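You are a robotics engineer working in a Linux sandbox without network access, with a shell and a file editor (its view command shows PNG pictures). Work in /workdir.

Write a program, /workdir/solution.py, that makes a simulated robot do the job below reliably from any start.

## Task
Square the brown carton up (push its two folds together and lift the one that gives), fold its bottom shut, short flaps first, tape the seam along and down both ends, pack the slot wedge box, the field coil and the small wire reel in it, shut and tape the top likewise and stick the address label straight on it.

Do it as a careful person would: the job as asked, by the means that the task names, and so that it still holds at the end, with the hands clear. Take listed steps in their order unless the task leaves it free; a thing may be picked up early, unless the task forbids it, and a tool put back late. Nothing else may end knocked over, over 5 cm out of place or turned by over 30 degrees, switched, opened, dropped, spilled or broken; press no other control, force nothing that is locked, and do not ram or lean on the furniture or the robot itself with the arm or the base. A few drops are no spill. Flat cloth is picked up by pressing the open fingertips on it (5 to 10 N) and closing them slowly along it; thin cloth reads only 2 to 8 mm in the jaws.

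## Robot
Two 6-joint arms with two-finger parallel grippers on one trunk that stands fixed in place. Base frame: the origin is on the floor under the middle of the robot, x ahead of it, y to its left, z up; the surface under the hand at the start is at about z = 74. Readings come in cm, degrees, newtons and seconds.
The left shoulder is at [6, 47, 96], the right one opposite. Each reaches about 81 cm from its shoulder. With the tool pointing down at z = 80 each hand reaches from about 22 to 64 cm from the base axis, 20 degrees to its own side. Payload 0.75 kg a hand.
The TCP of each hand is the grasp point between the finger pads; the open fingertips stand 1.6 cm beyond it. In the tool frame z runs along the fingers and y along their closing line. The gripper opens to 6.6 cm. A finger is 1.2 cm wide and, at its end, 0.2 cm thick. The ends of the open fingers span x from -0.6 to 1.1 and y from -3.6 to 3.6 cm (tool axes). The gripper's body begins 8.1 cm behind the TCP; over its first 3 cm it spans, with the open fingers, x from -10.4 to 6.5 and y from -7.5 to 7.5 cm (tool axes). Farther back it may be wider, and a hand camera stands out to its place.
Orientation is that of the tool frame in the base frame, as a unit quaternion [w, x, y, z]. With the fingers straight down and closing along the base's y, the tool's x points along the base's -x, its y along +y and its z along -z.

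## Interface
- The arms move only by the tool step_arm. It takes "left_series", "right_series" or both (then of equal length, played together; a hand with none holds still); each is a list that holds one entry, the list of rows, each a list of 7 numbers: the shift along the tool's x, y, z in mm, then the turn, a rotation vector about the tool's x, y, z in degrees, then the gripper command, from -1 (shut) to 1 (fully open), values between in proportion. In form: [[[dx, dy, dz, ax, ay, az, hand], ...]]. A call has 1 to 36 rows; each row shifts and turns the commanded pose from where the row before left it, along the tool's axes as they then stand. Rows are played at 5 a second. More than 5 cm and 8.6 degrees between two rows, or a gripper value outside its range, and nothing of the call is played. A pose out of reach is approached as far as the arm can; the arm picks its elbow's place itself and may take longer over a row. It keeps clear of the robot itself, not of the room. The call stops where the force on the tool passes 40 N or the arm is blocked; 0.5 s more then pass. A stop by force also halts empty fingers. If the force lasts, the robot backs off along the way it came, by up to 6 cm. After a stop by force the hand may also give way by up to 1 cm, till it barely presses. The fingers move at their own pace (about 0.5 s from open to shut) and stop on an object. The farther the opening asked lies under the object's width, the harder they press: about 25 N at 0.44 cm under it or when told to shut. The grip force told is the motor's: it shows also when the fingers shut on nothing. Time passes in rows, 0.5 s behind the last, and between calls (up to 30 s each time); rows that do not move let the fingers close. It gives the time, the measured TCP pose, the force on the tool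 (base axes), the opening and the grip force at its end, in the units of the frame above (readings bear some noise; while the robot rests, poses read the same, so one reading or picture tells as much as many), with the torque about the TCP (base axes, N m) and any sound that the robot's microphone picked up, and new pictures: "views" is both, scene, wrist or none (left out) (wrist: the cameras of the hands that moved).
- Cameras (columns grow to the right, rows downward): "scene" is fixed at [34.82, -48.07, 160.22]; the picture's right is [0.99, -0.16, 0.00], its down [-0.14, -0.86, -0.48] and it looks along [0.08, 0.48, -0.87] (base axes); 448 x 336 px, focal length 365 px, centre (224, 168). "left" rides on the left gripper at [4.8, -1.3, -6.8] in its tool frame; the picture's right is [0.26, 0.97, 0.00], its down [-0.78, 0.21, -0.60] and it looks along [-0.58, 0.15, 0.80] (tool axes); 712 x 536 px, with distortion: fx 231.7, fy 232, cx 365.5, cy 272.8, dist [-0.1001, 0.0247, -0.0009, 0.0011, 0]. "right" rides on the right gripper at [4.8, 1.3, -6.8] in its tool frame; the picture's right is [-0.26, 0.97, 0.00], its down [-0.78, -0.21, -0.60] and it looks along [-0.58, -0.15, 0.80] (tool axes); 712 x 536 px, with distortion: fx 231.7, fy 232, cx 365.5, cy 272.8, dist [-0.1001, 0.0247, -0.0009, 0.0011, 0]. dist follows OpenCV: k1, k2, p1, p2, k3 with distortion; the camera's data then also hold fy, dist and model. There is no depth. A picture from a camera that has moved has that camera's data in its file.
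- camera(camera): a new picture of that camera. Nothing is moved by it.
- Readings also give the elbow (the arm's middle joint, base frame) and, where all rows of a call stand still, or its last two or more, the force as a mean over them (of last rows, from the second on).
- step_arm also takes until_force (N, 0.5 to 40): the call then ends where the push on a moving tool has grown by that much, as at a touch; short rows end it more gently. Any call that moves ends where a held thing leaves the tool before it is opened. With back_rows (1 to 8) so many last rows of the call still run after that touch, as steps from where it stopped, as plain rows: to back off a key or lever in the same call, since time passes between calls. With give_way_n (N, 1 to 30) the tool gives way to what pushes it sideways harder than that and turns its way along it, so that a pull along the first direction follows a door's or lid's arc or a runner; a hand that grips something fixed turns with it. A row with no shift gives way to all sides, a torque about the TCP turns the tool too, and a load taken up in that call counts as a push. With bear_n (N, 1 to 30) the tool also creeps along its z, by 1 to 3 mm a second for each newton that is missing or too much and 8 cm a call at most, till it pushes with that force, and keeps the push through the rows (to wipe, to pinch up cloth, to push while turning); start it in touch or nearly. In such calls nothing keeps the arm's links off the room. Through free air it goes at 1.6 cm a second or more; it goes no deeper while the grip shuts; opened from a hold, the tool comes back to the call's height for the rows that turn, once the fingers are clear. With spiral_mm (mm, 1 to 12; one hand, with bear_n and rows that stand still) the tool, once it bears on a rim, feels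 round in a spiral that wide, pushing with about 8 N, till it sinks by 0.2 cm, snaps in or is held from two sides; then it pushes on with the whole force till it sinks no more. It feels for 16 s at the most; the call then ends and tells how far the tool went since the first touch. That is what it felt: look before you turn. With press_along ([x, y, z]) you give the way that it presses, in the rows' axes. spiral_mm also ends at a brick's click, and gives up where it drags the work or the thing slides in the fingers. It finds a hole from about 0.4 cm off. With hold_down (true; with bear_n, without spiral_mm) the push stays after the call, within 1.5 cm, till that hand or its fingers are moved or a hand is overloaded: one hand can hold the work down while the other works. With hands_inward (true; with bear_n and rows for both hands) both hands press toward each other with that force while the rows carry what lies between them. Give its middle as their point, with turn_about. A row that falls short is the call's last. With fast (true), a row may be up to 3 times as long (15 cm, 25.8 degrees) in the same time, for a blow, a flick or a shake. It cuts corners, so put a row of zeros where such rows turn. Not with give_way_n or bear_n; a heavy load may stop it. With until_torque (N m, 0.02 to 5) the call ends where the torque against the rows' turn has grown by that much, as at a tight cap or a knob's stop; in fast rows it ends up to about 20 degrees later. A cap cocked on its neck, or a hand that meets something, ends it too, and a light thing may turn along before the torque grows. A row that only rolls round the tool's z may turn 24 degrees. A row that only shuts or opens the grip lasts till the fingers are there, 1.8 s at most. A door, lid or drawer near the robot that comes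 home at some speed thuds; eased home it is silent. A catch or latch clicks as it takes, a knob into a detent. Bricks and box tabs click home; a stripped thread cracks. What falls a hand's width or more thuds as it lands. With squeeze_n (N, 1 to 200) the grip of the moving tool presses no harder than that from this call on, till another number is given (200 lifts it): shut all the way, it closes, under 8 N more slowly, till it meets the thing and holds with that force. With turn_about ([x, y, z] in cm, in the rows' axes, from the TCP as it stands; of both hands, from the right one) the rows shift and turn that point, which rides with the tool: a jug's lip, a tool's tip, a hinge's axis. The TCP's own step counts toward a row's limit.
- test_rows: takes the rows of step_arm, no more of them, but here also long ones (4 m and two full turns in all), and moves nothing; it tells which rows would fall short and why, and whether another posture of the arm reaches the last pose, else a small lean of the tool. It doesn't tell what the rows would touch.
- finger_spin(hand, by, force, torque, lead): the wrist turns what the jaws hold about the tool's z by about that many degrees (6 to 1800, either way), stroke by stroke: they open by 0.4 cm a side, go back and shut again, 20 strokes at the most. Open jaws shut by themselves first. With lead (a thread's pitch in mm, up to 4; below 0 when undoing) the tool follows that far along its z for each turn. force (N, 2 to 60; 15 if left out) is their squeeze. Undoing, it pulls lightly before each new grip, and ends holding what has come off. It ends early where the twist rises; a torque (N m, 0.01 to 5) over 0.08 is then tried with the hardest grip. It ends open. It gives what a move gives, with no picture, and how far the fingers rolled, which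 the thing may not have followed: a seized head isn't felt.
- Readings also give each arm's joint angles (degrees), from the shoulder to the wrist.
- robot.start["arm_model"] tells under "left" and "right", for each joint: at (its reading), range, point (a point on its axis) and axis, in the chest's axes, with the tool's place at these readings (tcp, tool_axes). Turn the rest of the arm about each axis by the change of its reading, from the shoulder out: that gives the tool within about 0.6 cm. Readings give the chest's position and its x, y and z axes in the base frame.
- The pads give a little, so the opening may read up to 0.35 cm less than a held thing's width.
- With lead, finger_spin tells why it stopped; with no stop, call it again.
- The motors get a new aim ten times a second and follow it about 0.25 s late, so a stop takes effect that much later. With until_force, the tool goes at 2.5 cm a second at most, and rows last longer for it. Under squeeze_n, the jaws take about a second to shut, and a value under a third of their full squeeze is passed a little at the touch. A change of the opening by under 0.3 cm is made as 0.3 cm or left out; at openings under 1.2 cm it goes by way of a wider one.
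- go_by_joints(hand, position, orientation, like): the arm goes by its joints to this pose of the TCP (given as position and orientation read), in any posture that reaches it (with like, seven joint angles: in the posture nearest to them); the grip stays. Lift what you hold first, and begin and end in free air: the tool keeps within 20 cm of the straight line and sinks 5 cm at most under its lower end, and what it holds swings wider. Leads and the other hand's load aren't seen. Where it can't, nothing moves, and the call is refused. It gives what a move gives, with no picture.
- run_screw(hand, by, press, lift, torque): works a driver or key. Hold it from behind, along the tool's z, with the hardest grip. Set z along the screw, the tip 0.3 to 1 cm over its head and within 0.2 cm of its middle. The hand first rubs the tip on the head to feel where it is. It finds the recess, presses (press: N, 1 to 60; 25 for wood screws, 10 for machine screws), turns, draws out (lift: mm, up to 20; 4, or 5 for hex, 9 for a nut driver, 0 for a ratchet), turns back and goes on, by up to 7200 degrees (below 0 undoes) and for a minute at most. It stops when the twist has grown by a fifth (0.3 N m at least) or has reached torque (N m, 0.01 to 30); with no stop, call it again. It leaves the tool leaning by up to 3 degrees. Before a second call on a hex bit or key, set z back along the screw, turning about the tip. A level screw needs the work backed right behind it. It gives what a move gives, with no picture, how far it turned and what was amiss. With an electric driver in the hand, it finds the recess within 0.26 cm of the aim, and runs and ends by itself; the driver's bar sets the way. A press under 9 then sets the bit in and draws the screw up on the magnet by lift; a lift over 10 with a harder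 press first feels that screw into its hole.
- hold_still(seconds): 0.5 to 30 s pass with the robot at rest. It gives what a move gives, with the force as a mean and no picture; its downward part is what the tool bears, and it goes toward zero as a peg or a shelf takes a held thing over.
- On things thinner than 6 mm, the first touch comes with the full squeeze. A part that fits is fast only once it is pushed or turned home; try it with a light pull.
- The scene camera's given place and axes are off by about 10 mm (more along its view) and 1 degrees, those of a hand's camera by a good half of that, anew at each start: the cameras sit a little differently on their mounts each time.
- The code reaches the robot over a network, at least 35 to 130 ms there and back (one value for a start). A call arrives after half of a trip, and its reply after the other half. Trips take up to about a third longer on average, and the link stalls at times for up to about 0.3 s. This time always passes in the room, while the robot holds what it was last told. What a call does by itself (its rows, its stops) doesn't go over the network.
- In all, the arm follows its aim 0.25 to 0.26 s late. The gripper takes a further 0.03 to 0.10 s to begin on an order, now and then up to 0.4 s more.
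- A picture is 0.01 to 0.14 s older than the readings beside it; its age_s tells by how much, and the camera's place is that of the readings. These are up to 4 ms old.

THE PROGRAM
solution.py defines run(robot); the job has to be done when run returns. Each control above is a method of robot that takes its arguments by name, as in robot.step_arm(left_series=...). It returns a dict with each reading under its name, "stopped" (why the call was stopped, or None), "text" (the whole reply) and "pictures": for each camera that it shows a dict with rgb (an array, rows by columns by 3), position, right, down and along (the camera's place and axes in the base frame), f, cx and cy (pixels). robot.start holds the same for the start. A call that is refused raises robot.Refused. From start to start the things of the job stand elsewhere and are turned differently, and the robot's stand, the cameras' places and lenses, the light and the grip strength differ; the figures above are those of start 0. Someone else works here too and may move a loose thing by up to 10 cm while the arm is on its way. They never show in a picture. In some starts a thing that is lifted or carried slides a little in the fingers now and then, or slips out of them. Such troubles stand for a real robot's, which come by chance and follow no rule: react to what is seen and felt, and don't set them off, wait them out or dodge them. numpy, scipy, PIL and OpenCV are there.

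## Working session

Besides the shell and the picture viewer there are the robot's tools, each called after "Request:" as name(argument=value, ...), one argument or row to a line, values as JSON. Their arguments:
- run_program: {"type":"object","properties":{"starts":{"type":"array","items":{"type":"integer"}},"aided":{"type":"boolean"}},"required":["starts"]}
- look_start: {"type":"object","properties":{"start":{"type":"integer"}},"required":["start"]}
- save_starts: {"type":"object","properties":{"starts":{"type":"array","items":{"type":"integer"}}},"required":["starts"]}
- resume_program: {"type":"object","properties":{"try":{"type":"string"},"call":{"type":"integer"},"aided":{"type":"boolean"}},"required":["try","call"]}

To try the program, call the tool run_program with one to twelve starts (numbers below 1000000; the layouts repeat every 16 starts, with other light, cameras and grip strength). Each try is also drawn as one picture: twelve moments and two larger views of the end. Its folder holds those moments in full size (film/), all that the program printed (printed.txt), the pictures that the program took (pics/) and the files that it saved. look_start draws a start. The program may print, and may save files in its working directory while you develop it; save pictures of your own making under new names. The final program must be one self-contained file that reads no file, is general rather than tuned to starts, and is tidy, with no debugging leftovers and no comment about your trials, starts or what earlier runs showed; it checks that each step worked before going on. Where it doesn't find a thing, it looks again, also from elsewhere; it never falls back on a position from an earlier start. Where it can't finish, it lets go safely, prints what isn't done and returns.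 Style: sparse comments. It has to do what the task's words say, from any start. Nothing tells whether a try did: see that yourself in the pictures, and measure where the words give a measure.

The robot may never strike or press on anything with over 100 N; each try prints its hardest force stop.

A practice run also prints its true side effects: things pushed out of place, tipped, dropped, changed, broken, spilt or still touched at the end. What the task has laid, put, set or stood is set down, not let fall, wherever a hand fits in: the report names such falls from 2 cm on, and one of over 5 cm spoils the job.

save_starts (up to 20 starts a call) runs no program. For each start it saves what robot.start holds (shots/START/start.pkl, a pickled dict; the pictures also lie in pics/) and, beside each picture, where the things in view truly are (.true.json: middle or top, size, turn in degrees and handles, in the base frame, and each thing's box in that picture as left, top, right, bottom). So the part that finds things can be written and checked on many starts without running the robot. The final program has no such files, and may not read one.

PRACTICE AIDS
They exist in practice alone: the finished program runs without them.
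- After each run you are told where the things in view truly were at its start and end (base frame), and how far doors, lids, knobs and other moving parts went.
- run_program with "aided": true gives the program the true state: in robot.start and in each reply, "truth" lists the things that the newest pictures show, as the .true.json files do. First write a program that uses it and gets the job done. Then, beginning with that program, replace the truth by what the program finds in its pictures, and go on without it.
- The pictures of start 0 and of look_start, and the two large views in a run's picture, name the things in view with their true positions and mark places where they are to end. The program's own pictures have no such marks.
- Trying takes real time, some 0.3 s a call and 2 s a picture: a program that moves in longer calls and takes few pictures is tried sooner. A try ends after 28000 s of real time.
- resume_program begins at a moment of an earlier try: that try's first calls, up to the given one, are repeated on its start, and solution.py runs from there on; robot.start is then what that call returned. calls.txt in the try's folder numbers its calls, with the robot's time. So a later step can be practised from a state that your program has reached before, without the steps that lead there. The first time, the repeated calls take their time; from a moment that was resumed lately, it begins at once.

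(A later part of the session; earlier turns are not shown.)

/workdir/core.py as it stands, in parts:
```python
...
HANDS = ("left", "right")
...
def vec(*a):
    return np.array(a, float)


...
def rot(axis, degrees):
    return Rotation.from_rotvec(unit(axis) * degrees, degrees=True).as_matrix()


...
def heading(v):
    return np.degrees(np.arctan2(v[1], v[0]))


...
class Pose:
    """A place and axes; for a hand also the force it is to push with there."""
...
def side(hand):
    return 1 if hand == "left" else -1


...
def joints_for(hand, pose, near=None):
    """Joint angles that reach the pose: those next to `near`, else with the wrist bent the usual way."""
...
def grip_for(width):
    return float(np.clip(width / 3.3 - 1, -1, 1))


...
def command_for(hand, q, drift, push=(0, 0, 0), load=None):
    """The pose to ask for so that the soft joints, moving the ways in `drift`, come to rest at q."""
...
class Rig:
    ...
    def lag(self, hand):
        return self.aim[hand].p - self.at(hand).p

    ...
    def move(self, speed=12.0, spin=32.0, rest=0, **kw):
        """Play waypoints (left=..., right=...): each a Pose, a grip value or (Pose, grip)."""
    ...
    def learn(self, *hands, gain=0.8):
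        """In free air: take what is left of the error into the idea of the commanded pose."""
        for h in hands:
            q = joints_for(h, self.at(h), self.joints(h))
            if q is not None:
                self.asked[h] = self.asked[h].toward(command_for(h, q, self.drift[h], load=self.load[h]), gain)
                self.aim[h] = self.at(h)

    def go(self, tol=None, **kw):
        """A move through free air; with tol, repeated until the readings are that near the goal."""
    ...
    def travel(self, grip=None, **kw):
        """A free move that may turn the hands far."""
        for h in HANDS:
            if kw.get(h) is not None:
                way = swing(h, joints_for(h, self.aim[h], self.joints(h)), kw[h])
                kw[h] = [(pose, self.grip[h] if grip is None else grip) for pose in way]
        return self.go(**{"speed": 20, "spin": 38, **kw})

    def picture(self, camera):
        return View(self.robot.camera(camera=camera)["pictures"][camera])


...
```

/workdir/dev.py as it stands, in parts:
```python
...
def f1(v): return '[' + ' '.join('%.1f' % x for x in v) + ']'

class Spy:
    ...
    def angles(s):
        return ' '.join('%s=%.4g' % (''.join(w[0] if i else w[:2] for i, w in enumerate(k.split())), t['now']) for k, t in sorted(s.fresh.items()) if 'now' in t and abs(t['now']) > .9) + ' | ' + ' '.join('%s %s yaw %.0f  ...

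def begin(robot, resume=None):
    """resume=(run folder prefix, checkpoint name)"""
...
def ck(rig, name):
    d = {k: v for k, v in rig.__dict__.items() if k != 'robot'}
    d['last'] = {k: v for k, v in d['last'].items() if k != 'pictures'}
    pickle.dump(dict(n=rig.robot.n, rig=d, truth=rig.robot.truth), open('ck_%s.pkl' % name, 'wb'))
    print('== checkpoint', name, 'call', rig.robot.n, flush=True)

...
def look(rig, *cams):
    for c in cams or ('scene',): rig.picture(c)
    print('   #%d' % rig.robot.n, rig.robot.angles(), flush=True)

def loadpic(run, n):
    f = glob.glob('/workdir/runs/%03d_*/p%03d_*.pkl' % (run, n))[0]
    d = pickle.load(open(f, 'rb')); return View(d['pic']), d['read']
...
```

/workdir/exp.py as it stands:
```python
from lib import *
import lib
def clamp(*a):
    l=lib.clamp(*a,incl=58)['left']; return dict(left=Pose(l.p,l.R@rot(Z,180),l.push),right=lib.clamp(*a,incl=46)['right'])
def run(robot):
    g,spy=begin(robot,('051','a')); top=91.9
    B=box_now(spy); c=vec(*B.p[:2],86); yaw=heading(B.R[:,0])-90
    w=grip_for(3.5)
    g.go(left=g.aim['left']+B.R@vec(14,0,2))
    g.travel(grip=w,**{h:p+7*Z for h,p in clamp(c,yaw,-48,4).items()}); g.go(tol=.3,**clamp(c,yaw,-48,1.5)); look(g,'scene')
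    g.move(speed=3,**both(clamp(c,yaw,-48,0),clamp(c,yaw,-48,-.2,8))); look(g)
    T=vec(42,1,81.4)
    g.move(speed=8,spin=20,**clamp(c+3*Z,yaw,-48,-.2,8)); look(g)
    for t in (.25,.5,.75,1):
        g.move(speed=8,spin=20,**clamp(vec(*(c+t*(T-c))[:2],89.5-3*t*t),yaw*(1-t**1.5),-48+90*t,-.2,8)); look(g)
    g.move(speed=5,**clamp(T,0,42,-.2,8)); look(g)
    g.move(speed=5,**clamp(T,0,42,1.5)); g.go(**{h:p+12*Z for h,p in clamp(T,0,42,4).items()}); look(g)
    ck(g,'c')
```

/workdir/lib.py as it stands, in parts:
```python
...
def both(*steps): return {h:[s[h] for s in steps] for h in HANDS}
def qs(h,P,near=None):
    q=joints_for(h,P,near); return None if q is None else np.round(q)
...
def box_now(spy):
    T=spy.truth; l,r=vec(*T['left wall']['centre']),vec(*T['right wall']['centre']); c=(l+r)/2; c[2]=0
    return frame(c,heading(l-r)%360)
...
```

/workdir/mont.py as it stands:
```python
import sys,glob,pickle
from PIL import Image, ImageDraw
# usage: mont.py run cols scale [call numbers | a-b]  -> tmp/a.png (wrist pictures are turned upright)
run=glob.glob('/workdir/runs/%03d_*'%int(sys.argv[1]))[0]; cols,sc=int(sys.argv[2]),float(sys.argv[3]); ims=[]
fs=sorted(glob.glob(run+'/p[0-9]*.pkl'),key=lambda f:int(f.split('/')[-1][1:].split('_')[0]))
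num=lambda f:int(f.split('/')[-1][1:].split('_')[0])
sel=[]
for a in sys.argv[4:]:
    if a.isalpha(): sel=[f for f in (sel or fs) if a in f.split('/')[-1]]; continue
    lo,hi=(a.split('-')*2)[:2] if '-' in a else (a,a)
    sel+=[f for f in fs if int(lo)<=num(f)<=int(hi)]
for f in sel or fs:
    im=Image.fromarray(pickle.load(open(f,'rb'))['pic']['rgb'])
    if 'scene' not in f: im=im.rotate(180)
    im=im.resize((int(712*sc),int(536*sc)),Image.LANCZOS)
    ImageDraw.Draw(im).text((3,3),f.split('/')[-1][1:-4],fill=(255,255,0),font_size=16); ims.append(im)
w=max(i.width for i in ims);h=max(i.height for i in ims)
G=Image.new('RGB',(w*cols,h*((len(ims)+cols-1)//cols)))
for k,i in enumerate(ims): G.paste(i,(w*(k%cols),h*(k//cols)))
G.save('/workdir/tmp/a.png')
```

Request:
resume_program(
  try="051_start8",
  call=191,
  aided=true,
)

```text
start 8: the program ran to its end; ended at 246 s after 24 calls; force stops 0; side effects: none; picture: runs/052_start8/film.png
truly, at the start (base frame, cm): brown carton middle [46.4, 6.7, 74.2], turned -86.0 degrees; slot wedge box middle [42.7, 32.4, 76.1], turned -86.0 degrees; brown carton inside top [42.0, 6.4, 81.8], turned -86.0 degrees; field coil middle [51.3, 37.8, 76.2], turned -86.0 degrees; small wire reel middle [52.0, 28.0, 76.5], turned -86.0 degrees; address label middle [35.3, -33.2, 81.5], turned -82.0 degrees; packing board middle [47.5, 32.7, 74.3], turned -86.0 degrees; brown carton back bottom flap middle [38.6, -8.8, 75.1], turned to 0.0 degrees (shut 90.0, open 0.0); brown carton back wall middle [47.5, -8.2, 75.1], turned to 178.0 degrees (shut 90.0, open 0.0); brown carton front bottom flap middle [37.6, 6.1, 74.2], turned to 0.0 degrees (shut 90.0, open 0.0); brown carton left bottom flap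 middle [37.8, 9.2, 74.8], turned to 0.0 degrees (shut 90.0, open 0.0); brown carton left wall middle [46.2, 9.8, 74.8], turned to 2.0 degrees (shut 90.0, open 0.0); label feeder middle [38.6, -32.7, 77.7], turned -82.0 degrees; brown carton back top flap middle [56.4, -7.6, 75.1], turned to 0.0 degrees (shut 90.0, open 0.0); brown carton left top flap middle [54.7, 10.4, 74.8], turned to 0.0 degrees (shut 90.0, open 0.0); brown carton front top flap middle [55.3, 7.4, 74.2], turned to 0.0 degrees (shut 90.0, open 0.0)
truly, at the end (base frame, cm): brown carton middle [36.6, 2.3, 86.6], turned -89.0 degrees; slot wedge box middle [44.6, 35.0, 76.1], turned -96.0 degrees; brown carton inside top [44.3, 2.4, 91.1], turned -89.0 degrees; field coil middle [54.0, 38.8, 76.2], turned -96.0 degrees; small wire reel middle [53.0, 29.1, 76.5], turned -97.0 degrees; address label middle [35.3, -33.2, 81.5], turned -82.0 degrees; brown carton left wall middle [44.2, 12.8, 86.6], turned to 88.5 degrees (shut 90.0, open 0.0); brown carton left bottom flap middle [44.1, 9.0, 91.2], turned to 92.1 degrees (shut 90.0, open 0.0); brown carton right wall middle [44.4, -8.5, 86.6], turned to 88.5 degrees (shut 90.0, open 0.0); brown carton right bottom flap middle [44.4, -4.7, 91.2], turned to 91.5 degrees (shut 90.0, open 0.0); brown carton front bottom flap middle [40.4, 2.3, 91.7], turned to 90.4 degrees (shut 90.0, open 0.0); brown carton right top flap middle [44.4, -8.4, 78.2], turned to 1.4 degrees (shut 90.0, open 0.0); brown carton back bottom flap middle [48.2, 2.0, 91.7], turned to 90.2 degrees (shut 90.0, open 0.0); brown carton back wall middle [52.0, 2.0, 86.6], turned to 91.5 degrees (shut 90.0, open 0.0); brown carton front top flap middle [36.7, 2.3, 77.8], turned to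 1.3 degrees (shut 90.0, open 0.0); label feeder middle [38.6, -32.7, 77.7], turned -82.0 degrees
truly, parts that move: brown carton back bottom flap turns from 90 (shut) to 0 (open) degrees: 0 at the start, 0 to 90.3 on the way, 90.2 at the end; brown carton back wall turns from 90 (shut) to 0 (open) degrees: 178 at the start, 91.5 to 178 on the way, 91.5 at the end; brown carton front bottom flap turns from 90 (shut) to 0 (open) degrees: 0 at the start, 0 to 90.4 on the way, 90.4 at the end; brown carton left bottom flap turns from 90 (shut) to 0 (open) degrees: 0 at the start, 0 to 92.6 on the way, 92.1 at the end; brown carton left wall turns from 90 (shut) to 0 (open) degrees: 2 at the start, 2 to 88.5 on the way, 88.5 at the end; brown carton back top flap turns from 90 (shut) to 0 (open) degrees: 0 at the start, 0 to 0 on the way, 0 at the end; brown carton left top flap turns from 90 (shut) to 0 (open) degrees: 0 at the start, 0 to 0 on the way, 0 at the end; brown carton front top flap turns from 90 (shut) to 0 (open) degrees: 0 at the start, 0 to 1.3 on the way, 1.3 at the end
] w3.5
#194 mv t=228.8 | L[25.6 3.5 86.9] F[-4 12 3] w3.5 | R[47.8 -12.1 86.8] F[4 0 3] w3.5
#195 mv t=229.6 | R[47.8 -12.1 86.7] F[4 -1 4] w3.5
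#196 mv t=230.3 | R[47.7 -12.2 86.6] F[-10 -6 4] w3.5
#197 mv t=231.1 | R[47.9 -12.0 86.8] F[-2 -4 -4] w3.5
   #198 babf=90.3 baw=91.5 frbf=90.4 lebf=92.5 lew=88.5 ribf=92.1 riw=88.5 | carton [32.3 -9.3 86.6] yaw -34 tilt 90 pe gun [56.4 -39.2 76.9] yaw 89 tilt 0
#199 mv t=232.9 | L[25.5 2.0 86.7] F[-16 22 4] w3.5 | R[48.0 -12.7 86.4] F[30 -4 -8] w3.5
   #200 babf=90.3 baw=91.5 frbf=90.4 lebf=92.4 lew=88.5 ribf=92.1 riw=88.5 | carton [33.0 -10.5 87.5] yaw -30 tilt 90 pe gun [56.4 -39.2 76.9] yaw 89 tilt 0
#201 mv t=233.6 | L[25.4 1.9 86.7] F[-0 -1 -1] w3.5 | R[48.2 -12.8 86.6] F[5 2 0] w3.5 stopped in row 1 (right hand): the arm was blocked (hand on something outside); the commanded pose is now the measured one
   #202 babf=90.3 baw=91.5 frbf=90.4 lebf=92.3 lew=88.5 ribf=92.1 riw=88.5 | carton [32.9 -9.8 86.6] yaw -34 tilt 90 pe gun [56.4 -39.2 76.9] yaw 89 tilt 0
#203 mv t=235.4 | L[28.7 5.1 89.7] F[-7 -5 -2] w3.5 | R[48.1 -12.6 89.1] F[-1 -14 -2] w3.5
   #204 babf=90.3 baw=91.5 frbf=90.4 lebf=92.3 lew=88.5 ribf=92 riw=88.5 | carton [33.3 -8.7 87.5] yaw -41 tilt 90 pe gun [56.4 -39.2 76.9] yaw 89 tilt 0
#205 mv t=237.5 | L[33.1 8.7 89.3] F[2 -2 -4] w3.5 | R[47.3 -12.4 88.9] F[-9 -19 -0] w3.5
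   #206 babf=90.2 baw=91.5 frbf=90.4 lebf=92.3 lew=88.5 ribf=91.9 riw=88.5 | carton [33.8 -5.3 86.8] yaw -56 tilt 90 pe gun [56.4 -39.2 76.9] yaw 89 tilt 0
#207 mv t=239.5 | L[37.6 11.3 88.4] F[-13 16 1] w3.5 | R[45.4 -12.2 87.7] F[-6 -15 2] w3.5
   #208 babf=90.2 baw=91.5 frbf=90.4 lebf=92.2 lew=88.5 ribf=91.8 ritf=1.1 riw=88.5 | carton [34.7 -1.7 86.6] yaw -73 tilt 90
#209 mv t=241.7 | L[43.2 13.2 86.9] F[-13 18 2] w3.5 | R[42.4 -11.3 85.7] F[16 -3 -7] w3.5
   #210 babf=90.2 baw=91.5 frbf=90.4 lebf=92.2 lew=88.5 ribf=91.7 ritf=1.1 riw=88.5 | carton [36.9 1.6 86.8] yaw -91 tilt 90
#211 mv t=243.5 | L[43.7 13.2 83.4] F[-5 14 16] w3.5 | R[42.7 -11.2 82.2] F[-10 -17 18] w3.5
   #212 babf=90.2 baw=91.5 frbf=90.4 lebf=92.2 lew=88.5 ribf=91.7 ritf=4.4 riw=88.5 | carton [36.8 1.7 86.7] yaw -90 tilt 90
#213 mv t=244.6 | L[43.3 13.8 83.5] F[13 -7 8] w3.5 | R[42.0 -11.2 82.7] F[18 14 4] w3.5
#214 mv t=246.4 | L[42.7 16.6 93.7] F[1 -0 -6] w3.5 | R[42.4 -15.0 92.9] F[1 0 -8] w3.5
   #215 babf=90.2 baw=91.5 frbf=90.4 frtf=1.3 lebf=92.1 lew=88.5 ribf=91.5 ritf=1.4 riw=88.5 | carton [36.6 2.3 86.6] yaw -89 tilt 90
== checkpoint c call 215
```

```bash
cd /workdir; python3 - <<EOF
from lib import *
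import exp
c=vec(37,-3.5,86)
for n in (198,200,202):
    v,r=loadpic(52,n)
    for h in HANDS: print(n,h,np.round(r[h+'_position'],1),np.round(np.delete(r[h+'_joint angles'],2),1),r[h+'_wrist_force'],r[h+'_wrist_torque'])
for h,P in exp.clamp(c,54.7,-48,-.2,8).items():
    q=joints_for(h,P); C=command_for(h,q,0*q,P.push); print(h,P.p,q,C.p,joints_for(h,C))
EOF
python3 mont.py 52 3 .55 198 200 202
```

```text
198 left [25.5  3.5 86.8] [ 85.7  38.7  87.  -56.   77.7  60.6] [-4.0, 9.9, 3.5] [0.12, -0.11, 0.11]
198 right [ 47.9 -12.   86.8] [21.2 44.9 78.9 67.7 71.1  3.1] [-1.8, -4.0, -4.1] [0.02, -0.08, -0.27]
200 left [25.5  2.  86.7] [ 85.9  40.7  83.2 -55.9  78.   58.3] [-15.8, 21.6, 4.5] [-0.11, 0.14, -0.1]
200 right [ 48.  -12.7  86.4] [20.7 43.3 82.5 68.8 68.1  2. ] [30.2, -4.1, -8.1] [-0.22, 0.09, 0.26]
202 left [25.4  1.9 86.7] [ 85.9  40.8  83.  -55.7  78.   58.2] [-0.5, -1.3, -0.8] [-0.05, 0.0, -0.09]
202 right [ 48.2 -12.8  86.6] [20.4 43.2 82.3 68.9 68.1  1.9] [4.7, 1.5, 0.4] [-0.14, -0.08, -0.02]
left [27.1  2.3 86.9] [ 84.   40.8  82.6 -56.4  77.9  58. ] [28.5  2.1 88.4] [ 82.5  39.8  81.8 -57.5  77.7  58.1]
right [ 46.1 -11.   86.8] [23.1 43.  82.7 68.8 69.2  1.8] [44.  -8.5 87.9] [26.5 42.  82.4 69.1 69.8  1.7]
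```

View /workdir/tmp/a.png

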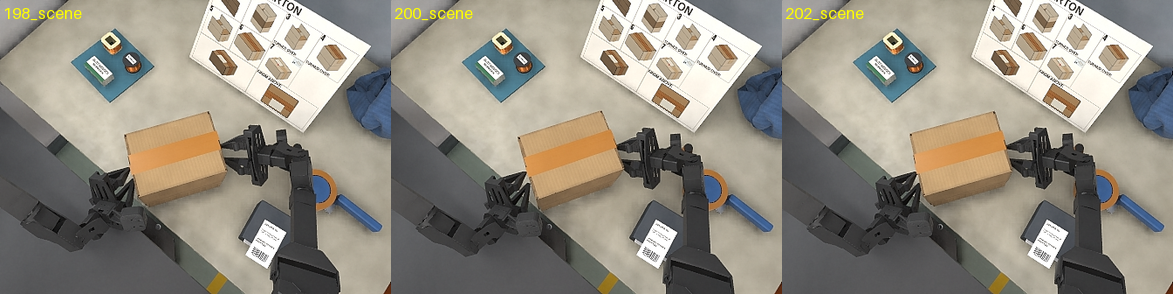

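```bash
cd /workdir; cat > exp.py <<'EOF'
from lib import *
import lib
def clamp(*a):
    l=lib.clamp(*a,incl=58)['left']; return dict(left=Pose(l.p,l.R@rot(Z,180),l.push),right=lib.clamp(*a,incl=46)['right'])
def run(robot):
    g,spy=begin(robot,('051','a')); top=91.9
    B=box_now(spy); c=vec(*B.p[:2],86); yaw=heading(B.R[:,0])-90
    w=grip_for(3.5)
    g.go(left=g.aim['left']+B.R@vec(14,0,2))
    g.travel(grip=w,**{h:p+7*Z for h,p in clamp(c,yaw,-48,5).items()}); g.go(tol=.3,**clamp(c,yaw,-48,3)); look(g,'scene')
    g.move(speed=3,**clamp(c,yaw,-48,.3,1.5),rest=1); look(g)
    e=B.R[:,0]; l,r=-g.lag('left')@e,g.lag('right')@e; out=.3+(l+r)/2; c=c+e*(l-r)/2; print(l,r)
    F=5
    T=vec(42,1,81.4)
    g.move(speed=3,**clamp(c,yaw,-48,out,F)); look(g)
    g.move(speed=8,spin=20,**clamp(c+3*Z,yaw,-48,out,F)); look(g)
    for t in (.25,.5,.75,1):
        g.move(speed=8,spin=20,**clamp(vec(*(c+t*(T-c))[:2],89.5-3*t*t),yaw*(1-t**1.5),-48+90*t,out,F)); look(g); print(f1(g.lag('left')),f1(g.lag('right')))
    g.move(speed=5,**clamp(T,0,42,out,F)); look(g)
    g.move(speed=5,**clamp(T,0,42,out+1.5)); g.go(**{h:p+12*Z for h,p in clamp(T,0,42,5).items()}); look(g)
    ck(g,'c')
EOF
python3 dry.py 8; sed -i "s/if 'now' in t and abs(t\['now'\]) > .9)/if 'now' in t and abs(t['now']) > 2.5 and abs(t['now'] - 90) > 2.7)/" dev.py
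```

```text
dry ok: calls 214 rows 86resume at call 191
```

Request:
resume_program(
  try="051_start8",
  call=191,
  aided=true,
)

```text
start 8: the program ran to its end; ended at 246 s after 23 calls; force stops 0; side effects: none; picture: runs/053_start8/film.png
truly, at the start (base frame, cm): brown carton middle [46.4, 6.7, 74.2], turned -86.0 degrees; slot wedge box middle [42.7, 32.4, 76.1], turned -86.0 degrees; brown carton inside top [42.0, 6.4, 81.8], turned -86.0 degrees; field coil middle [51.3, 37.8, 76.2], turned -86.0 degrees; small wire reel middle [52.0, 28.0, 76.5], turned -86.0 degrees; address label middle [35.3, -33.2, 81.5], turned -82.0 degrees; packing board middle [47.5, 32.7, 74.3], turned -86.0 degrees; brown carton back bottom flap middle [38.6, -8.8, 75.1], turned to 0.0 degrees (shut 90.0, open 0.0); brown carton back wall middle [47.5, -8.2, 75.1], turned to 178.0 degrees (shut 90.0, open 0.0); brown carton front bottom flap middle [37.6, 6.1, 74.2], turned to 0.0 degrees (shut 90.0, open 0.0); brown carton left bottom flap middle [37.8, 9.2, 74.8], turned to 0.0 degrees (shut 90.0, open 0.0); brown carton left wall middle [46.2, 9.8, 74.8], turned to 2.0 degrees (shut 90.0, open 0.0); label feeder middle [38.6, -32.7, 77.7], turned -82.0 degrees; brown carton back top flap middle [56.4, -7.6, 75.1], turned to 0.0 degrees (shut 90.0, open 0.0); brown carton left top flap middle [54.7, 10.4, 74.8], turned to 0.0 degrees (shut 90.0, open 0.0); brown carton front top flap middle [55.3, 7.4, 74.2], turned to 0.0 degrees (shut 90.0, open 0.0)
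truly, at the end (base frame, cm): brown carton middle [30.0, 0.3, 86.6], turned -83.0 degrees; slot wedge box middle [44.6, 35.0, 76.1], turned -96.0 degrees; brown carton inside top [37.6, 1.2, 91.1], turned -83.0 degrees; field coil middle [54.0, 38.8, 76.2], turned -96.0 degrees; small wire reel middle [53.0, 29.1, 76.5], turned -97.0 degrees; address label middle [35.3, -33.2, 81.5], turned -82.0 degrees; brown carton right wall middle [39.0, -9.6, 86.6], turned to 88.5 degrees (shut 90.0, open 0.0); brown carton right bottom flap middle [38.6, -5.8, 91.2], turned to 91.8 degrees (shut 90.0, open 0.0); brown carton left wall middle [36.4, 11.6, 86.6], turned to 88.5 degrees (shut 90.0, open 0.0); brown carton left bottom flap middle [36.7, 7.8, 91.2], turned to 92.1 degrees (shut 90.0, open 0.0); brown carton right top flap middle [38.9, -9.5, 78.2], turned to 1.1 degrees (shut 90.0, open 0.0); brown carton back bottom flap middle [41.5, 1.3, 91.7], turned to 90.2 degrees (shut 90.0, open 0.0); brown carton back wall middle [45.3, 1.8, 86.6], turned to 91.5 degrees (shut 90.0, open 0.0); brown carton front bottom flap middle [33.8, 0.7, 91.7], turned to 90.4 degrees (shut 90.0, open 0.0); label feeder middle [38.6, -32.7, 77.7], turned -82.0 degrees; brown carton back top flap middle [45.2, 1.8, 77.8], turned to 1.1 degrees (shut 90.0, open 0.0)
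truly, parts that move: brown carton back bottom flap turns from 90 (shut) to 0 (open) degrees: 0 at the start, 0 to 90.3 on the way, 90.2 at the end; brown carton back wall turns from 90 (shut) to 0 (open) degrees: 178 at the start, 91.5 to 178 on the way, 91.5 at the end; brown carton front bottom flap turns from 90 (shut) to 0 (open) degrees: 0 at the start, 0 to 90.4 on the way, 90.4 at the end; brown carton left bottom flap turns from 90 (shut) to 0 (open) degrees: 0 at the start, 0 to 92.6 on the way, 92.1 at the end; brown carton left wall turns from 90 (shut) to 0 (open) degrees: 2 at the start, 2 to 88.5 on the way, 88.5 at the end; brown carton back top flap turns from 90 (shut) to 0 (open) degrees: 0 at the start, 0 to 1.3 on the way, 1.1 at the end; brown carton left top flap turns from 90 (shut) to 0 (open) degrees: 0 at the start, 0 to 0 on the way, 0 at the end; brown carton front top flap turns from 90 (shut) to 0 (open) degrees: 0 at the start, 0 to 1 on the way, 1 at the end
#192 mv t=221.9 | L[32.4 12.3 100.8] F[10 -8 1] w6.6
#193 mv t=227.3 | L[22.6 5.6 94.0] F[0 -0 3] w3.5 | R[50.2 -13.6 94.2] F[-11 -3 1] w3.5
#194 mv t=228.6 | L[24.6 4.5 86.9] F[-2 10 3] w3.5 | R[48.8 -12.6 86.9] F[2 1 3] w3.5
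   #195  | carton [32.4 -9.5 86.6] yaw -35 tilt 90
#196 mv t=230.4 | L[25.7 2.4 86.9] F[-8 16 2] w3.5 | R[48.0 -12.7 86.4] F[15 0 -6] w3.5
   #197  | carton [33.0 -10.2 87.3] yaw -31 tilt 90
0.6270995840718697 2.162345862065377
#198 mv t=231.8 | L[26.0 2.9 86.7] F[-2 -13 -6] w3.5 | R[48.4 -12.4 86.8] F[-10 -7 2] w3.5
   #199  | carton [33.0 -10.0 87.0] yaw -32 tilt 90
#200 mv t=232.8 | L[26.1 2.9 89.9] F[-3 0 -7] w3.5 | R[48.4 -12.3 89.3] F[5 -1 -8] w3.5
   #201  | carton [33.0 -10.0 86.9] yaw -32 tilt 90
#202 mv t=234.8 | L[28.7 5.8 90.6] F[-1 -11 -3] w3.5 | R[48.4 -11.8 90.3] F[-10 -9 0] w3.5
   #203  | carton [33.3 -8.5 86.8] yaw -40 tilt 90
[-0.2 0.1 -0.1] [0.1 -0.2 0.1]
#204 mv t=236.8 | L[32.4 9.3 90.4] F[5 -8 -3] w3.5 | R[47.2 -11.7 90.0] F[-16 -10 0] w3.5
   #205  | carton [33.0 -5.4 86.6] yaw -53 tilt 90
[-0.3 0.2 -0.3] [0.5 -0.8 -0.1]
#206 mv t=239.0 | L[37.0 12.0 89.5] F[-10 6 1] w3.5 | R[44.8 -11.8 88.9] F[-2 -1 3] w3.5
   #207  | carton [31.7 -2.7 86.6] yaw -68 tilt 90
[-0.1 0.6 -0.4] [0.9 -1.1 0.0]
#208 mv t=241.2 | L[42.4 13.3 87.8] F[-13 7 1] w3.5 | R[42.2 -11.8 87.1] F[17 6 -6] w3.5
   #209  | carton [30.0 0.2 86.6] yaw -83 tilt 90
[0.5 1.1 -0.3] [0.6 -0.8 0.3]
#210 mv t=243.0 | L[42.3 13.3 82.8] F[-0 1 4] w3.5 | R[42.2 -11.7 82.7] F[-10 -6 8] w3.5
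   #211  | carton [30.0 0.3 86.6] yaw -83 tilt 90
#212 mv t=244.0 | L[43.0 16.1 82.2] F[16 -7 -6] w3.5 | R[41.7 -12.1 83.0] F[13 17 -1] w3.5
#213 mv t=245.8 | L[43.1 17.6 94.3] F[2 -0 -6] w3.5 | R[42.6 -16.1 93.9] F[1 2 -6] w3.5
   #214  | carton [30.0 0.3 86.6] yaw -83 tilt 90
== checkpoint c call 214
```

```bash
cd /workdir; cat > exp.py <<'EOF'
from lib import *
import lib
def clamp(*a):
    return {h:Pose(l.p,l.R@rot(Z,180),l.push) for h,l in (('left',lib.clamp(*a,incl=56)['left']),('right',lib.clamp(*a,incl=50)['right']))}
def run(robot):
    g,spy=begin(robot,('051','a')); top=91.9
    B=box_now(spy); c=vec(*B.p[:2],86); yaw=heading(B.R[:,0])-90
    w=grip_for(3.5); L=-36
    g.go(left=g.aim['left']+B.R@vec(14,0,2))
    g.travel(grip=w,**{h:p+7*Z for h,p in clamp(c,yaw,L,5).items()}); g.go(tol=.3,**clamp(c,yaw,L,3)); look(g,'scene')
    ck(g,'a')
    K=dict(bear_n=4.,hands_inward=True); out=1; F=0
    g.move(speed=3,**clamp(c,yaw,L,1),rest=8,**K); look(g,'left','right','scene')
    T=vec(41,1,81.4)
    g.move(speed=8,spin=20,**clamp(c+3*Z,yaw,L,out,F),**K); look(g)
    for t in (.25,.5,.75,1):
        g.move(speed=8,spin=20,**clamp(vec(*(c+t*(T-c))[:2],89.5-3*t*t),yaw*(1-t**1.5),L+90*t,out,F),**K); look(g); print(f1(g.lag('left')),f1(g.lag('right')))
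    g.move(speed=5,**clamp(T,0,L+90,out,F),**K); look(g)
    g.move(speed=5,**clamp(T,0,L+90,out+4)); g.learn(*HANDS,gain=1); g.go(**{h:p+12*Z for h,p in clamp(T,0,L+90,5).items()}); look(g)
    ck(g,'c')
EOF
python3 dry.py 8
```

```text
dry ok: calls 214 rows 103resume at call 191
```

Request:
resume_program(
  try="051_start8",
  call=191,
  aided=true,
)

```text
start 8: the program ran to its end; ended at 249 s after 23 calls; force stops 0; side effects: none; picture: runs/054_start8/film.png
truly, at the start (base frame, cm): brown carton middle [46.4, 6.7, 74.2], turned -86.0 degrees; slot wedge box middle [42.7, 32.4, 76.1], turned -86.0 degrees; brown carton inside top [42.0, 6.4, 81.8], turned -86.0 degrees; field coil middle [51.3, 37.8, 76.2], turned -86.0 degrees; small wire reel middle [52.0, 28.0, 76.5], turned -86.0 degrees; address label middle [35.3, -33.2, 81.5], turned -82.0 degrees; packing board middle [47.5, 32.7, 74.3], turned -86.0 degrees; brown carton back bottom flap middle [38.6, -8.8, 75.1], turned to 0.0 degrees (shut 90.0, open 0.0); brown carton back wall middle [47.5, -8.2, 75.1], turned to 178.0 degrees (shut 90.0, open 0.0); brown carton front bottom flap middle [37.6, 6.1, 74.2], turned to 0.0 degrees (shut 90.0, open 0.0); brown carton left bottom flap middle [37.8, 9.2, 74.8], turned to 0.0 degrees (shut 90.0, open 0.0); brown carton left wall middle [46.2, 9.8, 74.8], turned to 2.0 degrees (shut 90.0, open 0.0); label feeder middle [38.6, -32.7, 77.7], turned -82.0 degrees; brown carton back top flap middle [56.4, -7.6, 75.1], turned to 0.0 degrees (shut 90.0, open 0.0); brown carton left top flap middle [54.7, 10.4, 74.8], turned to 0.0 degrees (shut 90.0, open 0.0); brown carton front top flap middle [55.3, 7.4, 74.2], turned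 to 0.0 degrees (shut 90.0, open 0.0)
truly, at the end (base frame, cm): brown carton middle [34.6, 2.2, 86.6], turned -102.0 degrees; slot wedge box middle [44.6, 35.0, 76.1], turned -96.0 degrees; brown carton inside top [42.1, 0.6, 91.1], turned -102.0 degrees; field coil middle [54.0, 38.8, 76.2], turned -96.0 degrees; small wire reel middle [53.0, 29.1, 76.5], turned -97.0 degrees; address label middle [35.3, -33.2, 81.5], turned -82.0 degrees; brown carton right wall middle [39.8, -10.0, 86.6], turned to 88.5 degrees (shut 90.0, open 0.0); brown carton right bottom flap middle [40.7, -6.3, 91.2], turned to 91.8 degrees (shut 90.0, open 0.0); brown carton left wall middle [44.4, 10.9, 86.6], turned to 88.5 degrees (shut 90.0, open 0.0); brown carton left bottom flap middle [43.5, 7.2, 91.2], turned to 92.1 degrees (shut 90.0, open 0.0); brown carton right top flap middle [39.8, -9.9, 78.2], turned to 1.4 degrees (shut 90.0, open 0.0); brown carton back bottom flap middle [45.8, -0.6, 91.7], turned to 90.2 degrees (shut 90.0, open 0.0); brown carton front bottom flap middle [38.4, 1.4, 91.7], turned to 90.4 degrees (shut 90.0, open 0.0); brown carton left top flap middle [44.3, 10.8, 78.2], turned to 0.4 degrees (shut 90.0, open 0.0); brown carton back wall middle [49.6, -1.4, 86.6], turned to 91.5 degrees (shut 90.0, open 0.0); brown carton back top flap middle [49.6, -1.4, 77.8], turned to -0.5 degrees (shut 90.0, open 0.0)
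truly, parts that move: brown carton back bottom flap turns from 90 (shut) to 0 (open) degrees: 0 at the start, 0 to 90.3 on the way, 90.2 at the end; brown carton back wall turns from 90 (shut) to 0 (open) degrees: 178 at the start, 91.5 to 178 on the way, 91.5 at the end; brown carton front bottom flap turns from 90 (shut) to 0 (open) degrees: 0 at the start, 0 to 90.4 on the way, 90.4 at the end; brown carton left bottom flap turns from 90 (shut) to 0 (open) degrees: 0 at the start, 0 to 92.6 on the way, 92.1 at the end; brown carton left wall turns from 90 (shut) to 0 (open) degrees: 2 at the start, 2 to 88.5 on the way, 88.5 at the end; brown carton back top flap turns from 90 (shut) to 0 (open) degrees: 0 at the start, -0.5 to 1.3 on the way, -0.5 at the end; brown carton left top flap turns from 90 (shut) to 0 (open) degrees: 0 at the start, 0 to 0.4 on the way, 0.4 at the end; brown carton front top flap turns from 90 (shut) to 0 (open) degrees: 0 at the start, 0 to 1.5 on the way, 1.5 at the end
#192 mv t=221.9 | L[32.4 12.3 100.8] F[10 -8 0] w6.6
#193 mv t=229.8 | L[22.8 5.9 93.9] F[0 3 2] w3.5 | R[50.3 -13.5 94.5] F[-15 -5 0] w3.5
#194 mv t=231.3 | L[24.6 4.6 87.2] F[-2 9 3] w3.5 | R[48.8 -12.4 86.9] F[-0 0 3] w3.5
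   #195  | carton [32.4 -9.5 86.6] yaw -35 tilt 90
== checkpoint a call 195
#196 mv t=234.4 | L[26.1 2.5 87.0] F[-8 13 2] w3.5 | R[47.5 -12.1 86.5] F[21 4 -6] w3.5
   #199  | carton [33.1 -10.6 87.5] yaw -31 tilt 90
#200 mv t=235.5 | L[26.2 2.6 89.7] F[-4 2 -7] w3.5 | R[47.6 -12.1 89.5] F[4 -2 -7] w3.5
   #201  | carton [33.0 -10.3 87.4] yaw -32 tilt 90
#202 mv t=237.3 | L[29.4 4.9 90.1] F[-2 -8 -4] w3.5 | R[48.0 -12.3 90.4] F[-10 -13 -1] w3.5
   #203  | carton [33.7 -8.6 87.1] yaw -43 tilt 90
[-1.0 1.2 0.5] [-0.6 1.3 0.1]
#204 mv t=239.3 | L[33.8 8.2 89.6] F[-1 3 2] w3.5 | R[46.9 -12.5 89.8] F[-14 -16 -0] w3.5
   #205  | carton [34.0 -5.7 86.6] yaw -58 tilt 90
[-2.0 1.1 0.5] [-0.3 1.0 0.2]
#206 mv t=241.5 | L[39.2 11.3 88.5] F[-12 13 2] w3.5 | R[44.4 -12.3 88.4] F[-2 -10 3] w3.5
   #207  | carton [32.8 -2.4 86.6] yaw -75 tilt 90
[-2.7 0.8 0.5] [0.5 0.3 0.4]
#208 mv t=243.9 | L[45.5 13.1 87.1] F[-15 14 4] w3.5 | R[40.8 -10.7 86.4] F[15 -1 -7] w3.5
   #209  | carton [35.1 2.3 86.6] yaw -99 tilt 90
[-3.4 0.6 0.2] [1.2 -1.1 0.8]
#210 mv t=245.8 | L[45.6 13.2 82.1] F[-14 13 6] w3.5 | R[40.7 -10.4 81.9] F[-10 -11 5] w3.5
   #211 ritf=3 | carton [35.3 2.6 86.6] yaw -102 tilt 90
#212 mv t=247.2 | L[44.0 15.4 81.7] F[20 -8 -8] w3.5 | R[39.9 -13.4 81.7] F[15 7 -9] w3.5
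#213 mv t=248.9 | L[42.1 17.7 94.2] F[15 -6 -4] w3.5 | R[42.0 -15.7 94.2] F[1 2 -6] w3.5
   #214  | carton [34.6 2.2 86.6] yaw -102 tilt 90
== checkpoint c call 214
```

```bash
cd /workdir; python3 mont.py 54 3 .7 197-199 201 205 209
```

```text
(no output)
```

View /workdir/tmp/a.png

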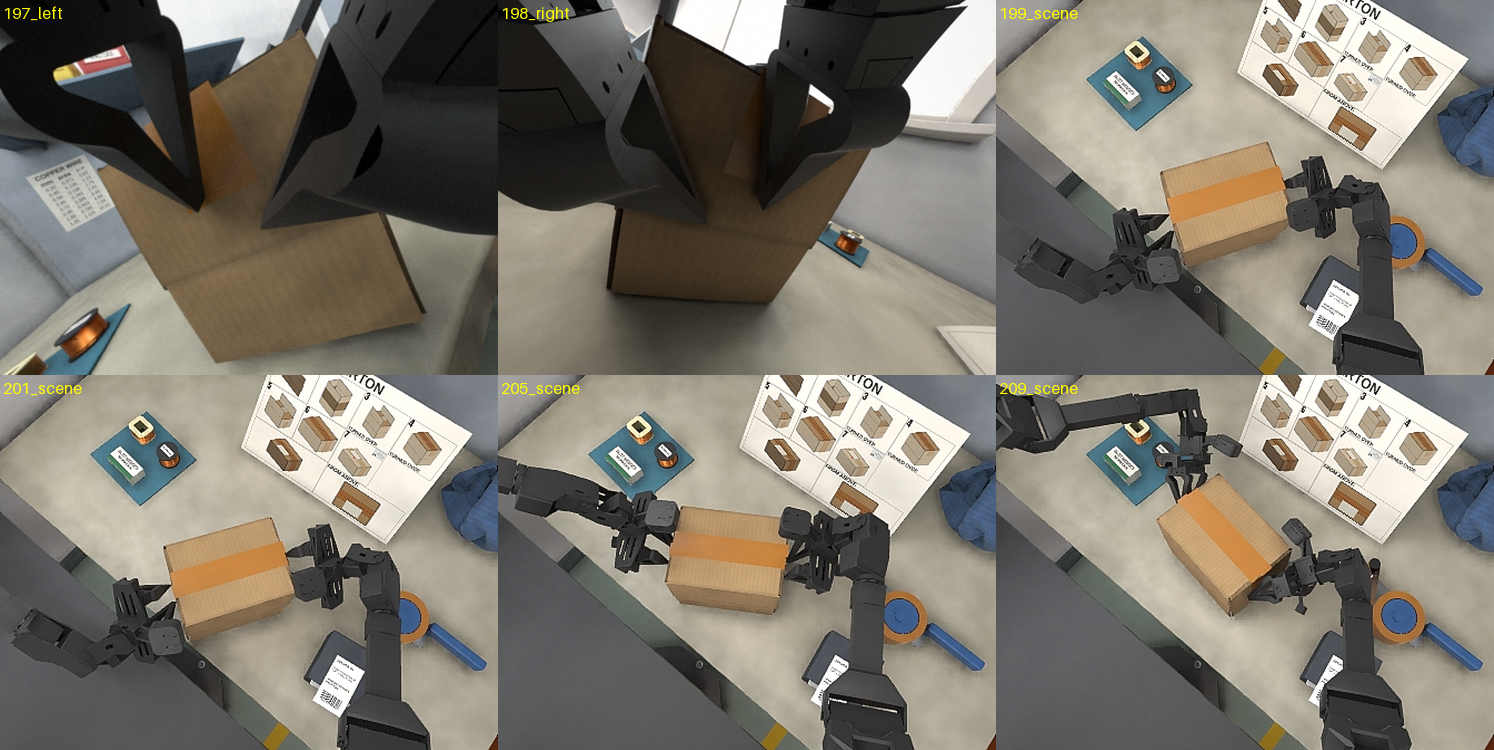

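```bash
cd /workdir; python3 - <<EOF
from lib import *
for n in (195,197,198,199,201,203,205):
    v,r=loadpic(54,n); print(n,[(t['name'].replace('brown carton ','')[:10],t['centre']) for t in r['truth'] if 'carton' in t['name'] and ('wall' in t['name'] or 'bottom' in t['name'])])
print([t for t in r['truth'] if t['name']=='brown carton'])
EOF
```

```text
195 [('right wall', [45.8, -9.5, 86.6]), ('left wall', [28.3, 2.9, 86.6]), ('left botto', [31.4, 0.6, 91.2]), ('right bott', [42.7, -7.2, 91.2]), ('front bott', [34.6, -6.4, 91.7]), ('back botto', [39.4, -0.3, 91.7]), ('back wall', [41.6, 2.8, 86.6])]
197 [('left wall', [28.1, 1.4, 88.5]), ('left botto', [31.7, -0.9, 92.6]), ('right bott', [43.5, -7.8, 91.4]), ('front bott', [35.5, -7.6, 92.6]), ('back botto', [39.8, -1.2, 92.5]), ('back wall', [41.4, 2.4, 87.5])]
198 [('left wall', [28.1, 1.4, 88.5]), ('right wall', [46.3, -9.6, 86.5]), ('left botto', [31.7, -0.9, 92.6]), ('right bott', [43.5, -7.8, 91.4]), ('front bott', [35.5, -7.6, 92.6]), ('back botto', [39.8, -1.2, 92.5]), ('back wall', [41.4, 2.4, 87.5])]
199 [('left wall', [28.1, 1.4, 88.5]), ('right wall', [46.4, -9.6, 86.5]), ('left botto', [31.7, -0.9, 92.6]), ('right bott', [43.5, -7.8, 91.4]), ('front bott', [35.5, -7.6, 92.6]), ('back botto', [39.8, -1.2, 92.5]), ('back wall', [41.4, 2.4, 87.5])]
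201 [('right wall', [46.2, -9.5, 86.6]), ('left wall', [28.1, 1.7, 88.2]), ('left botto', [31.6, -0.6, 92.4]), ('right bott', [43.3, -7.7, 91.4]), ('front bott', [35.3, -7.3, 92.4]), ('back botto', [39.7, -0.9, 92.4]), ('back wall', [41.4, 2.5, 87.4])]
203 [('right wall', [46.9, -10.4, 86.6]), ('left wall', [31.3, 4.1, 87.5]), ('right bott', [44.3, -7.9, 91.3]), ('left botto', [34.2, 1.3, 91.9]), ('front bott', [36.5, -6.0, 92.1]), ('back botto', [42.0, -0.6, 92.1]), ('back wall', [44.5, 2.3, 87.1])]
205 [('right wall', [46.3, -10.8, 86.6]), ('left wall', [34.9, 7.3, 86.6]), ('left botto', [36.8, 4.0, 91.2]), ('right bott', [44.3, -7.5, 91.2]), ('front bott', [37.2, -3.7, 91.7]), ('back botto', [44.0, 0.2, 91.7]), ('back wall', [47.2, 2.2, 86.6])]
[{'name': 'brown carton', 'centre': [34.0, -5.7, 86.6], 'size': [21.0, 10.1, 0.4], 'yaw': -58.0, 'tilt': 90, 'foot_top_z': [81.6, 91.7]}]
```

```bash
cd /workdir; cat > exp.py <<'EOF'
from lib import *
import lib
def clamp(*a):
    return {h:Pose(l.p,l.R@rot(Z,180),l.push) for h,l in (('left',lib.clamp(*a,incl=56)['left']),('right',lib.clamp(*a,incl=50)['right']))}
def run(robot):
    g,spy=begin(robot,('054','a')); top=91.9
    B=box_now(spy); c=vec(*B.p[:2],83); yaw=heading(B.R[:,0])-90; L=-36
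    def say():
        g.picture('scene'); print('   ',[(k[:5],t['centre']) for k,t in spy.fresh.items() if 'wall' in k])
    def C(*a,dz=-1.5):
        p=clamp(*a); p['left']+=dz*Z; return p
    for name,K,F,out in (('ff',{},5,.8),):
        g.go(tol=.3,**C(c,yaw,L,3))
        g.move(speed=3,**C(c,yaw,L,out,F),rest=2,**K); say(); look(g,'left','right')
        g.move(speed=5,**C(c+3*Z,yaw,L,out,F),**K); say()
        g.move(speed=5,**C(c+5*Z,yaw,L+25,out,F),**K); say()
        g.move(speed=5,**C(c+5*Z,yaw,L+50,out,F),**K); say()
EOF
python3 dry.py 8
```

```text
resume at call 195
Traceback (most recent call last):
  File "/workdir/dry.py", line 56, in <module>
    with contextlib.redirect_stdout(io.StringIO() if len(sys.argv)<3 else sys.stdout): exp.run(m)
                                                                                       ~~~~~~~^^^
  File "/workdir/exp.py", line 17, in run
    g.move(speed=5,**C(c+5*Z,yaw,L+50,out,F),**K); say()
    ~~~~~~^^^^^^^^^^^^^^^^^^^^^^^^^^^^^^^^^^^^^^^
  File "/workdir/core.py", line 236, in move
    rows = {h: self.compensate(h, steps[h] + [now[h]] * rest) for h in ways}
               ~~~~~~~~~~~~~~~^^^^^^^^^^^^^^^^^^^^^^^^^^^^^^^
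  File "/workdir/core.py", line 251, in compensate
    raise Failed(f"the {hand} hand cannot reach {np.round(pose.p)}")
core.Failed: the right hand cannot reach [ 47. -10.  89.]
```

Request:
resume_program(
  try="054_start8",
  call=195,
  aided=true,
)

```text
start 8: the program crashed; ended at 237 s after 9 calls; force stops 0; side effects: pk carton right is still touched; pk carton left is still touched; picture: runs/055_start8/film.png
truly, at the start (base frame, cm): brown carton middle [46.4, 6.7, 74.2], turned -86.0 degrees; slot wedge box middle [42.7, 32.4, 76.1], turned -86.0 degrees; brown carton inside top [42.0, 6.4, 81.8], turned -86.0 degrees; field coil middle [51.3, 37.8, 76.2], turned -86.0 degrees; small wire reel middle [52.0, 28.0, 76.5], turned -86.0 degrees; address label middle [35.3, -33.2, 81.5], turned -82.0 degrees; packing board middle [47.5, 32.7, 74.3], turned -86.0 degrees; brown carton back bottom flap middle [38.6, -8.8, 75.1], turned to 0.0 degrees (shut 90.0, open 0.0); brown carton back wall middle [47.5, -8.2, 75.1], turned to 178.0 degrees (shut 90.0, open 0.0); brown carton front bottom flap middle [37.6, 6.1, 74.2], turned to 0.0 degrees (shut 90.0, open 0.0); brown carton left bottom flap middle [37.8, 9.2, 74.8], turned to 0.0 degrees (shut 90.0, open 0.0); brown carton left wall middle [46.2, 9.8, 74.8], turned to 2.0 degrees (shut 90.0, open 0.0); label feeder middle [38.6, -32.7, 77.7], turned -82.0 degrees; brown carton back top flap middle [56.4, -7.6, 75.1], turned to 0.0 degrees (shut 90.0, open 0.0); brown carton left top flap middle [54.7, 10.4, 74.8], turned to 0.0 degrees (shut 90.0, open 0.0); brown carton front top flap middle [55.3, 7.4, 74.2], turned to 0.0 degrees (shut 90.0, open 0.0)
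truly, at the end (base frame, cm): brown carton middle [32.6, -9.5, 86.6], turned -35.0 degrees; slot wedge box middle [44.6, 35.0, 76.1], turned -96.0 degrees; brown carton inside top [37.0, -3.2, 91.1], turned -35.0 degrees; field coil middle [54.0, 38.8, 76.2], turned -96.0 degrees; small wire reel middle [53.0, 29.1, 76.5], turned -97.0 degrees; address label middle [35.3, -33.2, 81.5], turned -82.0 degrees; brown carton right wall middle [45.9, -9.4, 86.6], turned to 88.5 degrees (shut 90.0, open 0.0); brown carton left wall middle [28.4, 2.8, 86.6], turned to 88.5 degrees (shut 90.0, open 0.0); brown carton right bottom flap middle [42.9, -7.2, 91.2], turned to 92.1 degrees (shut 90.0, open 0.0); brown carton left bottom flap middle [31.5, 0.6, 91.2], turned to 92.4 degrees (shut 90.0, open 0.0); brown carton left top flap middle [28.5, 2.8, 78.2], turned to 0.4 degrees (shut 90.0, open 0.0); brown carton right top flap middle [45.9, -9.4, 78.2], turned to 1.1 degrees (shut 90.0, open 0.0); brown carton front bottom flap middle [34.8, -6.4, 91.7], turned to 90.4 degrees (shut 90.0, open 0.0); brown carton back bottom flap middle [39.6, -0.3, 91.7], turned to 90.3 degrees (shut 90.0, open 0.0); brown carton back wall middle [41.7, 2.9, 86.6], turned to 91.5 degrees (shut 90.0, open 0.0); brown carton front top flap middle [32.7, -9.4, 77.8], turned to 1.0 degrees (shut 90.0, open 0.0)
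truly, parts that move: brown carton back bottom flap turns from 90 (shut) to 0 (open) degrees: 0 at the start, 0 to 90.3 on the way, 90.3 at the end; brown carton back wall turns from 90 (shut) to 0 (open) degrees: 178 at the start, 91.5 to 178 on the way, 91.5 at the end; brown carton front bottom flap turns from 90 (shut) to 0 (open) degrees: 0 at the start, 0 to 90.4 on the way, 90.4 at the end; brown carton left bottom flap turns from 90 (shut) to 0 (open) degrees: 0 at the start, 0 to 92.6 on the way, 92.4 at the end; brown carton left wall turns from 90 (shut) to 0 (open) degrees: 2 at the start, 2 to 88.5 on the way, 88.5 at the end; brown carton back top flap turns from 90 (shut) to 0 (open) degrees: 0 at the start, 0 to 1.3 on the way, 1.3 at the end; brown carton left top flap turns from 90 (shut) to 0 (open) degrees: 0 at the start, 0 to 0.4 on the way, 0.4 at the end; brown carton front top flap turns from 90 (shut) to 0 (open) degrees: 0 at the start, 0 to 1 on the way, 1 at the end
#196 mv t=232.3 | L[24.6 4.6 83.6] F[-0 -2 5] w3.5 | R[48.6 -12.5 83.9] F[-7 -4 4] w3.5 left hand out of reach, approached as far as the arm can: row 2 (row 2: the arm would meet the robot's body; short by 1.1 cm and 0.0 degrees)
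#197 mv t=233.9 | L[25.8 3.5 83.0] F[-6 14 4] w3.5 | R[47.4 -11.5 83.6] F[21 4 -7] w3.5 left hand out of reach, approached as far as the arm can: row 5 (row 5: the arm would meet the robot's body; short by 0.6 cm and 0.0 degrees)
    [('left ', [27.7, 2.2, 87.0]), ('right', [45.7, -9.3, 86.6]), ('back ', [41.0, 2.8, 86.8])]
   #200  | carton [32.4 -9.9 86.8] yaw -33 tilt 90
#201 mv t=235.4 | L[25.7 3.3 85.1] F[-10 7 -8] w3.5 | R[47.2 -11.6 87.0] F[10 -6 -7] w3.5
    [('left ', [27.7, 2.1, 87.2]), ('right', [45.7, -9.3, 86.6]), ('back ', [41.0, 2.8, 86.9])]
#203 mv t=236.8 | L[26.6 3.7 87.7] F[-5 -8 -4] w3.5 | R[47.2 -11.0 89.7] F[-9 -16 0] w3.5
    [('right', [45.9, -9.4, 86.6]), ('left ', [28.4, 2.8, 86.6]), ('back ', [41.7, 2.9, 86.6])]
Traceback (most recent call last):
  File "/workdir/exp.py", line 17, in run
    g.move(speed=5,**C(c+5*Z,yaw,L+50,out,F),**K); say()
    ~~~~~~^^^^^^^^^^^^^^^^^^^^^^^^^^^^^^^^^^^^^^^
  File "/workdir/core.py", line 236, in move
    rows = {h: self.compensate(h, steps[h] + [now[h]] * rest) for h in ways}
               ~~~~~~~~~~~~~~~^^^^^^^^^^^^^^^^^^^^^^^^^^^^^^^
  File "/workdir/core.py", line 251, in compensate
    raise Failed(f"the {hand} hand cannot reach {np.round(pose.p)}")
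core.Failed: the right hand cannot reach [ 47. -10.  89.]
```

```bash
cd /workdir; cat > exp.py <<'EOF'
from lib import *
import lib
def run(robot):
    g,spy=begin(robot,('052','c')); top=91.9
    def say():
        g.picture('scene'); print('   ',[(k[:5],t['centre']) for k,t in spy.fresh.items() if 'wall' in k])
    for incl,roll,w,z in ((22,0,0,85),(22,0,3.5,85),(50,90,0,85),(75,90,0,86)):
        B=box_now(spy); c=vec(*B.p[:2],z); yaw=heading(B.R[:,0])-90; print('V',incl,roll,w,c,yaw)
        def C(out,F=0,dz=0): return {h:Pose(p.p+dz*Z,p.R@rot(Z,-side(h)*roll),p.push) for h,p in lib.clamp(c,yaw,0,out,F,incl=incl).items()}
        g.travel(grip=grip_for(w),**C(5,0,6)); g.go(**C(2.5))
        g.move(speed=3,**C(.3,6),rest=2); say()
        g.move(speed=5,**C(.3,6,4)); say()
        g.move(speed=5,**C(.3,6,0)); g.go(**both(C(3),C(5,0,6))); say()
EOF
python3 dry.py 8
```

```text
resume at call 215
Traceback (most recent call last):
  File "/workdir/dry.py", line 56, in <module>
    with contextlib.redirect_stdout(io.StringIO() if len(sys.argv)<3 else sys.stdout): exp.run(m)
                                                                                       ~~~~~~~^^^
  File "/workdir/exp.py", line 10, in run
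    g.travel(grip=grip_for(w),**C(5,0,6)); g.go(**C(2.5))
    ~~~~~~~~^^^^^^^^^^^^^^^^^^^^^^^^^^^^^
  File "/workdir/core.py", line 301, in travel
    way = swing(h, joints_for(h, self.aim[h], self.joints(h)), kw[h])
  File "/workdir/core.py", line 150, in swing
    raise Failed(f"the {hand} hand cannot reach {np.round(goal.p)}")
core.Failed: the right hand cannot reach [ 44. -15.  92.]
```

```bash
cd /workdir; python3 - <<EOF
from lib import *
import lib
c=vec(44.3,2.2,85)
for incl,roll in ((22,0),(30,0),(50,90),(50,-90),(75,90),(75,-90)):
    print(incl,roll,[qs(h,Pose(p.p,p.R@rot(Z,-side(h)*roll))) for h,p in lib.clamp(c,1,0,3,0,incl=incl).items()])
EOF
```

```text
22 0 [array([ 16.,  34., 110.,  90.,  62.,  39.]), array([ 22.,  37., 104.,  91.,  60.,  43.])]
30 0 [array([ 18.,  31., 109.,  83.,  56.,  47.]), array([ 23.,  34., 103.,  82.,  54.,  52.])]
50 90 [array([ 24.,  25., 104.,  54.,  46., 168.]), array([ 29.,  30.,  96.,  52.,  46., 173.])]
50 -90 [array([ 24.,  25., 104.,  54.,  46., -12.]), array([29., 30., 96., 52., 46., -7.])]
75 90 [array([  34.,   28.,   90.,   15.,   54., -153.]), array([  38.,   33.,   81.,   14.,   58., -150.])]
75 -90 [array([34., 28., 90., 15., 54., 27.]), array([38., 33., 81., 14., 58., 30.])]
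```

```bash
cd /workdir; sed -i 's/(50,90,0,85),(75,90,0,86)/(50,-90,0,85),(58,-90,0,88)/' exp.py; python3 dry.py 8
```

```text
dry ok: calls 251 rows 160resume at call 215
```

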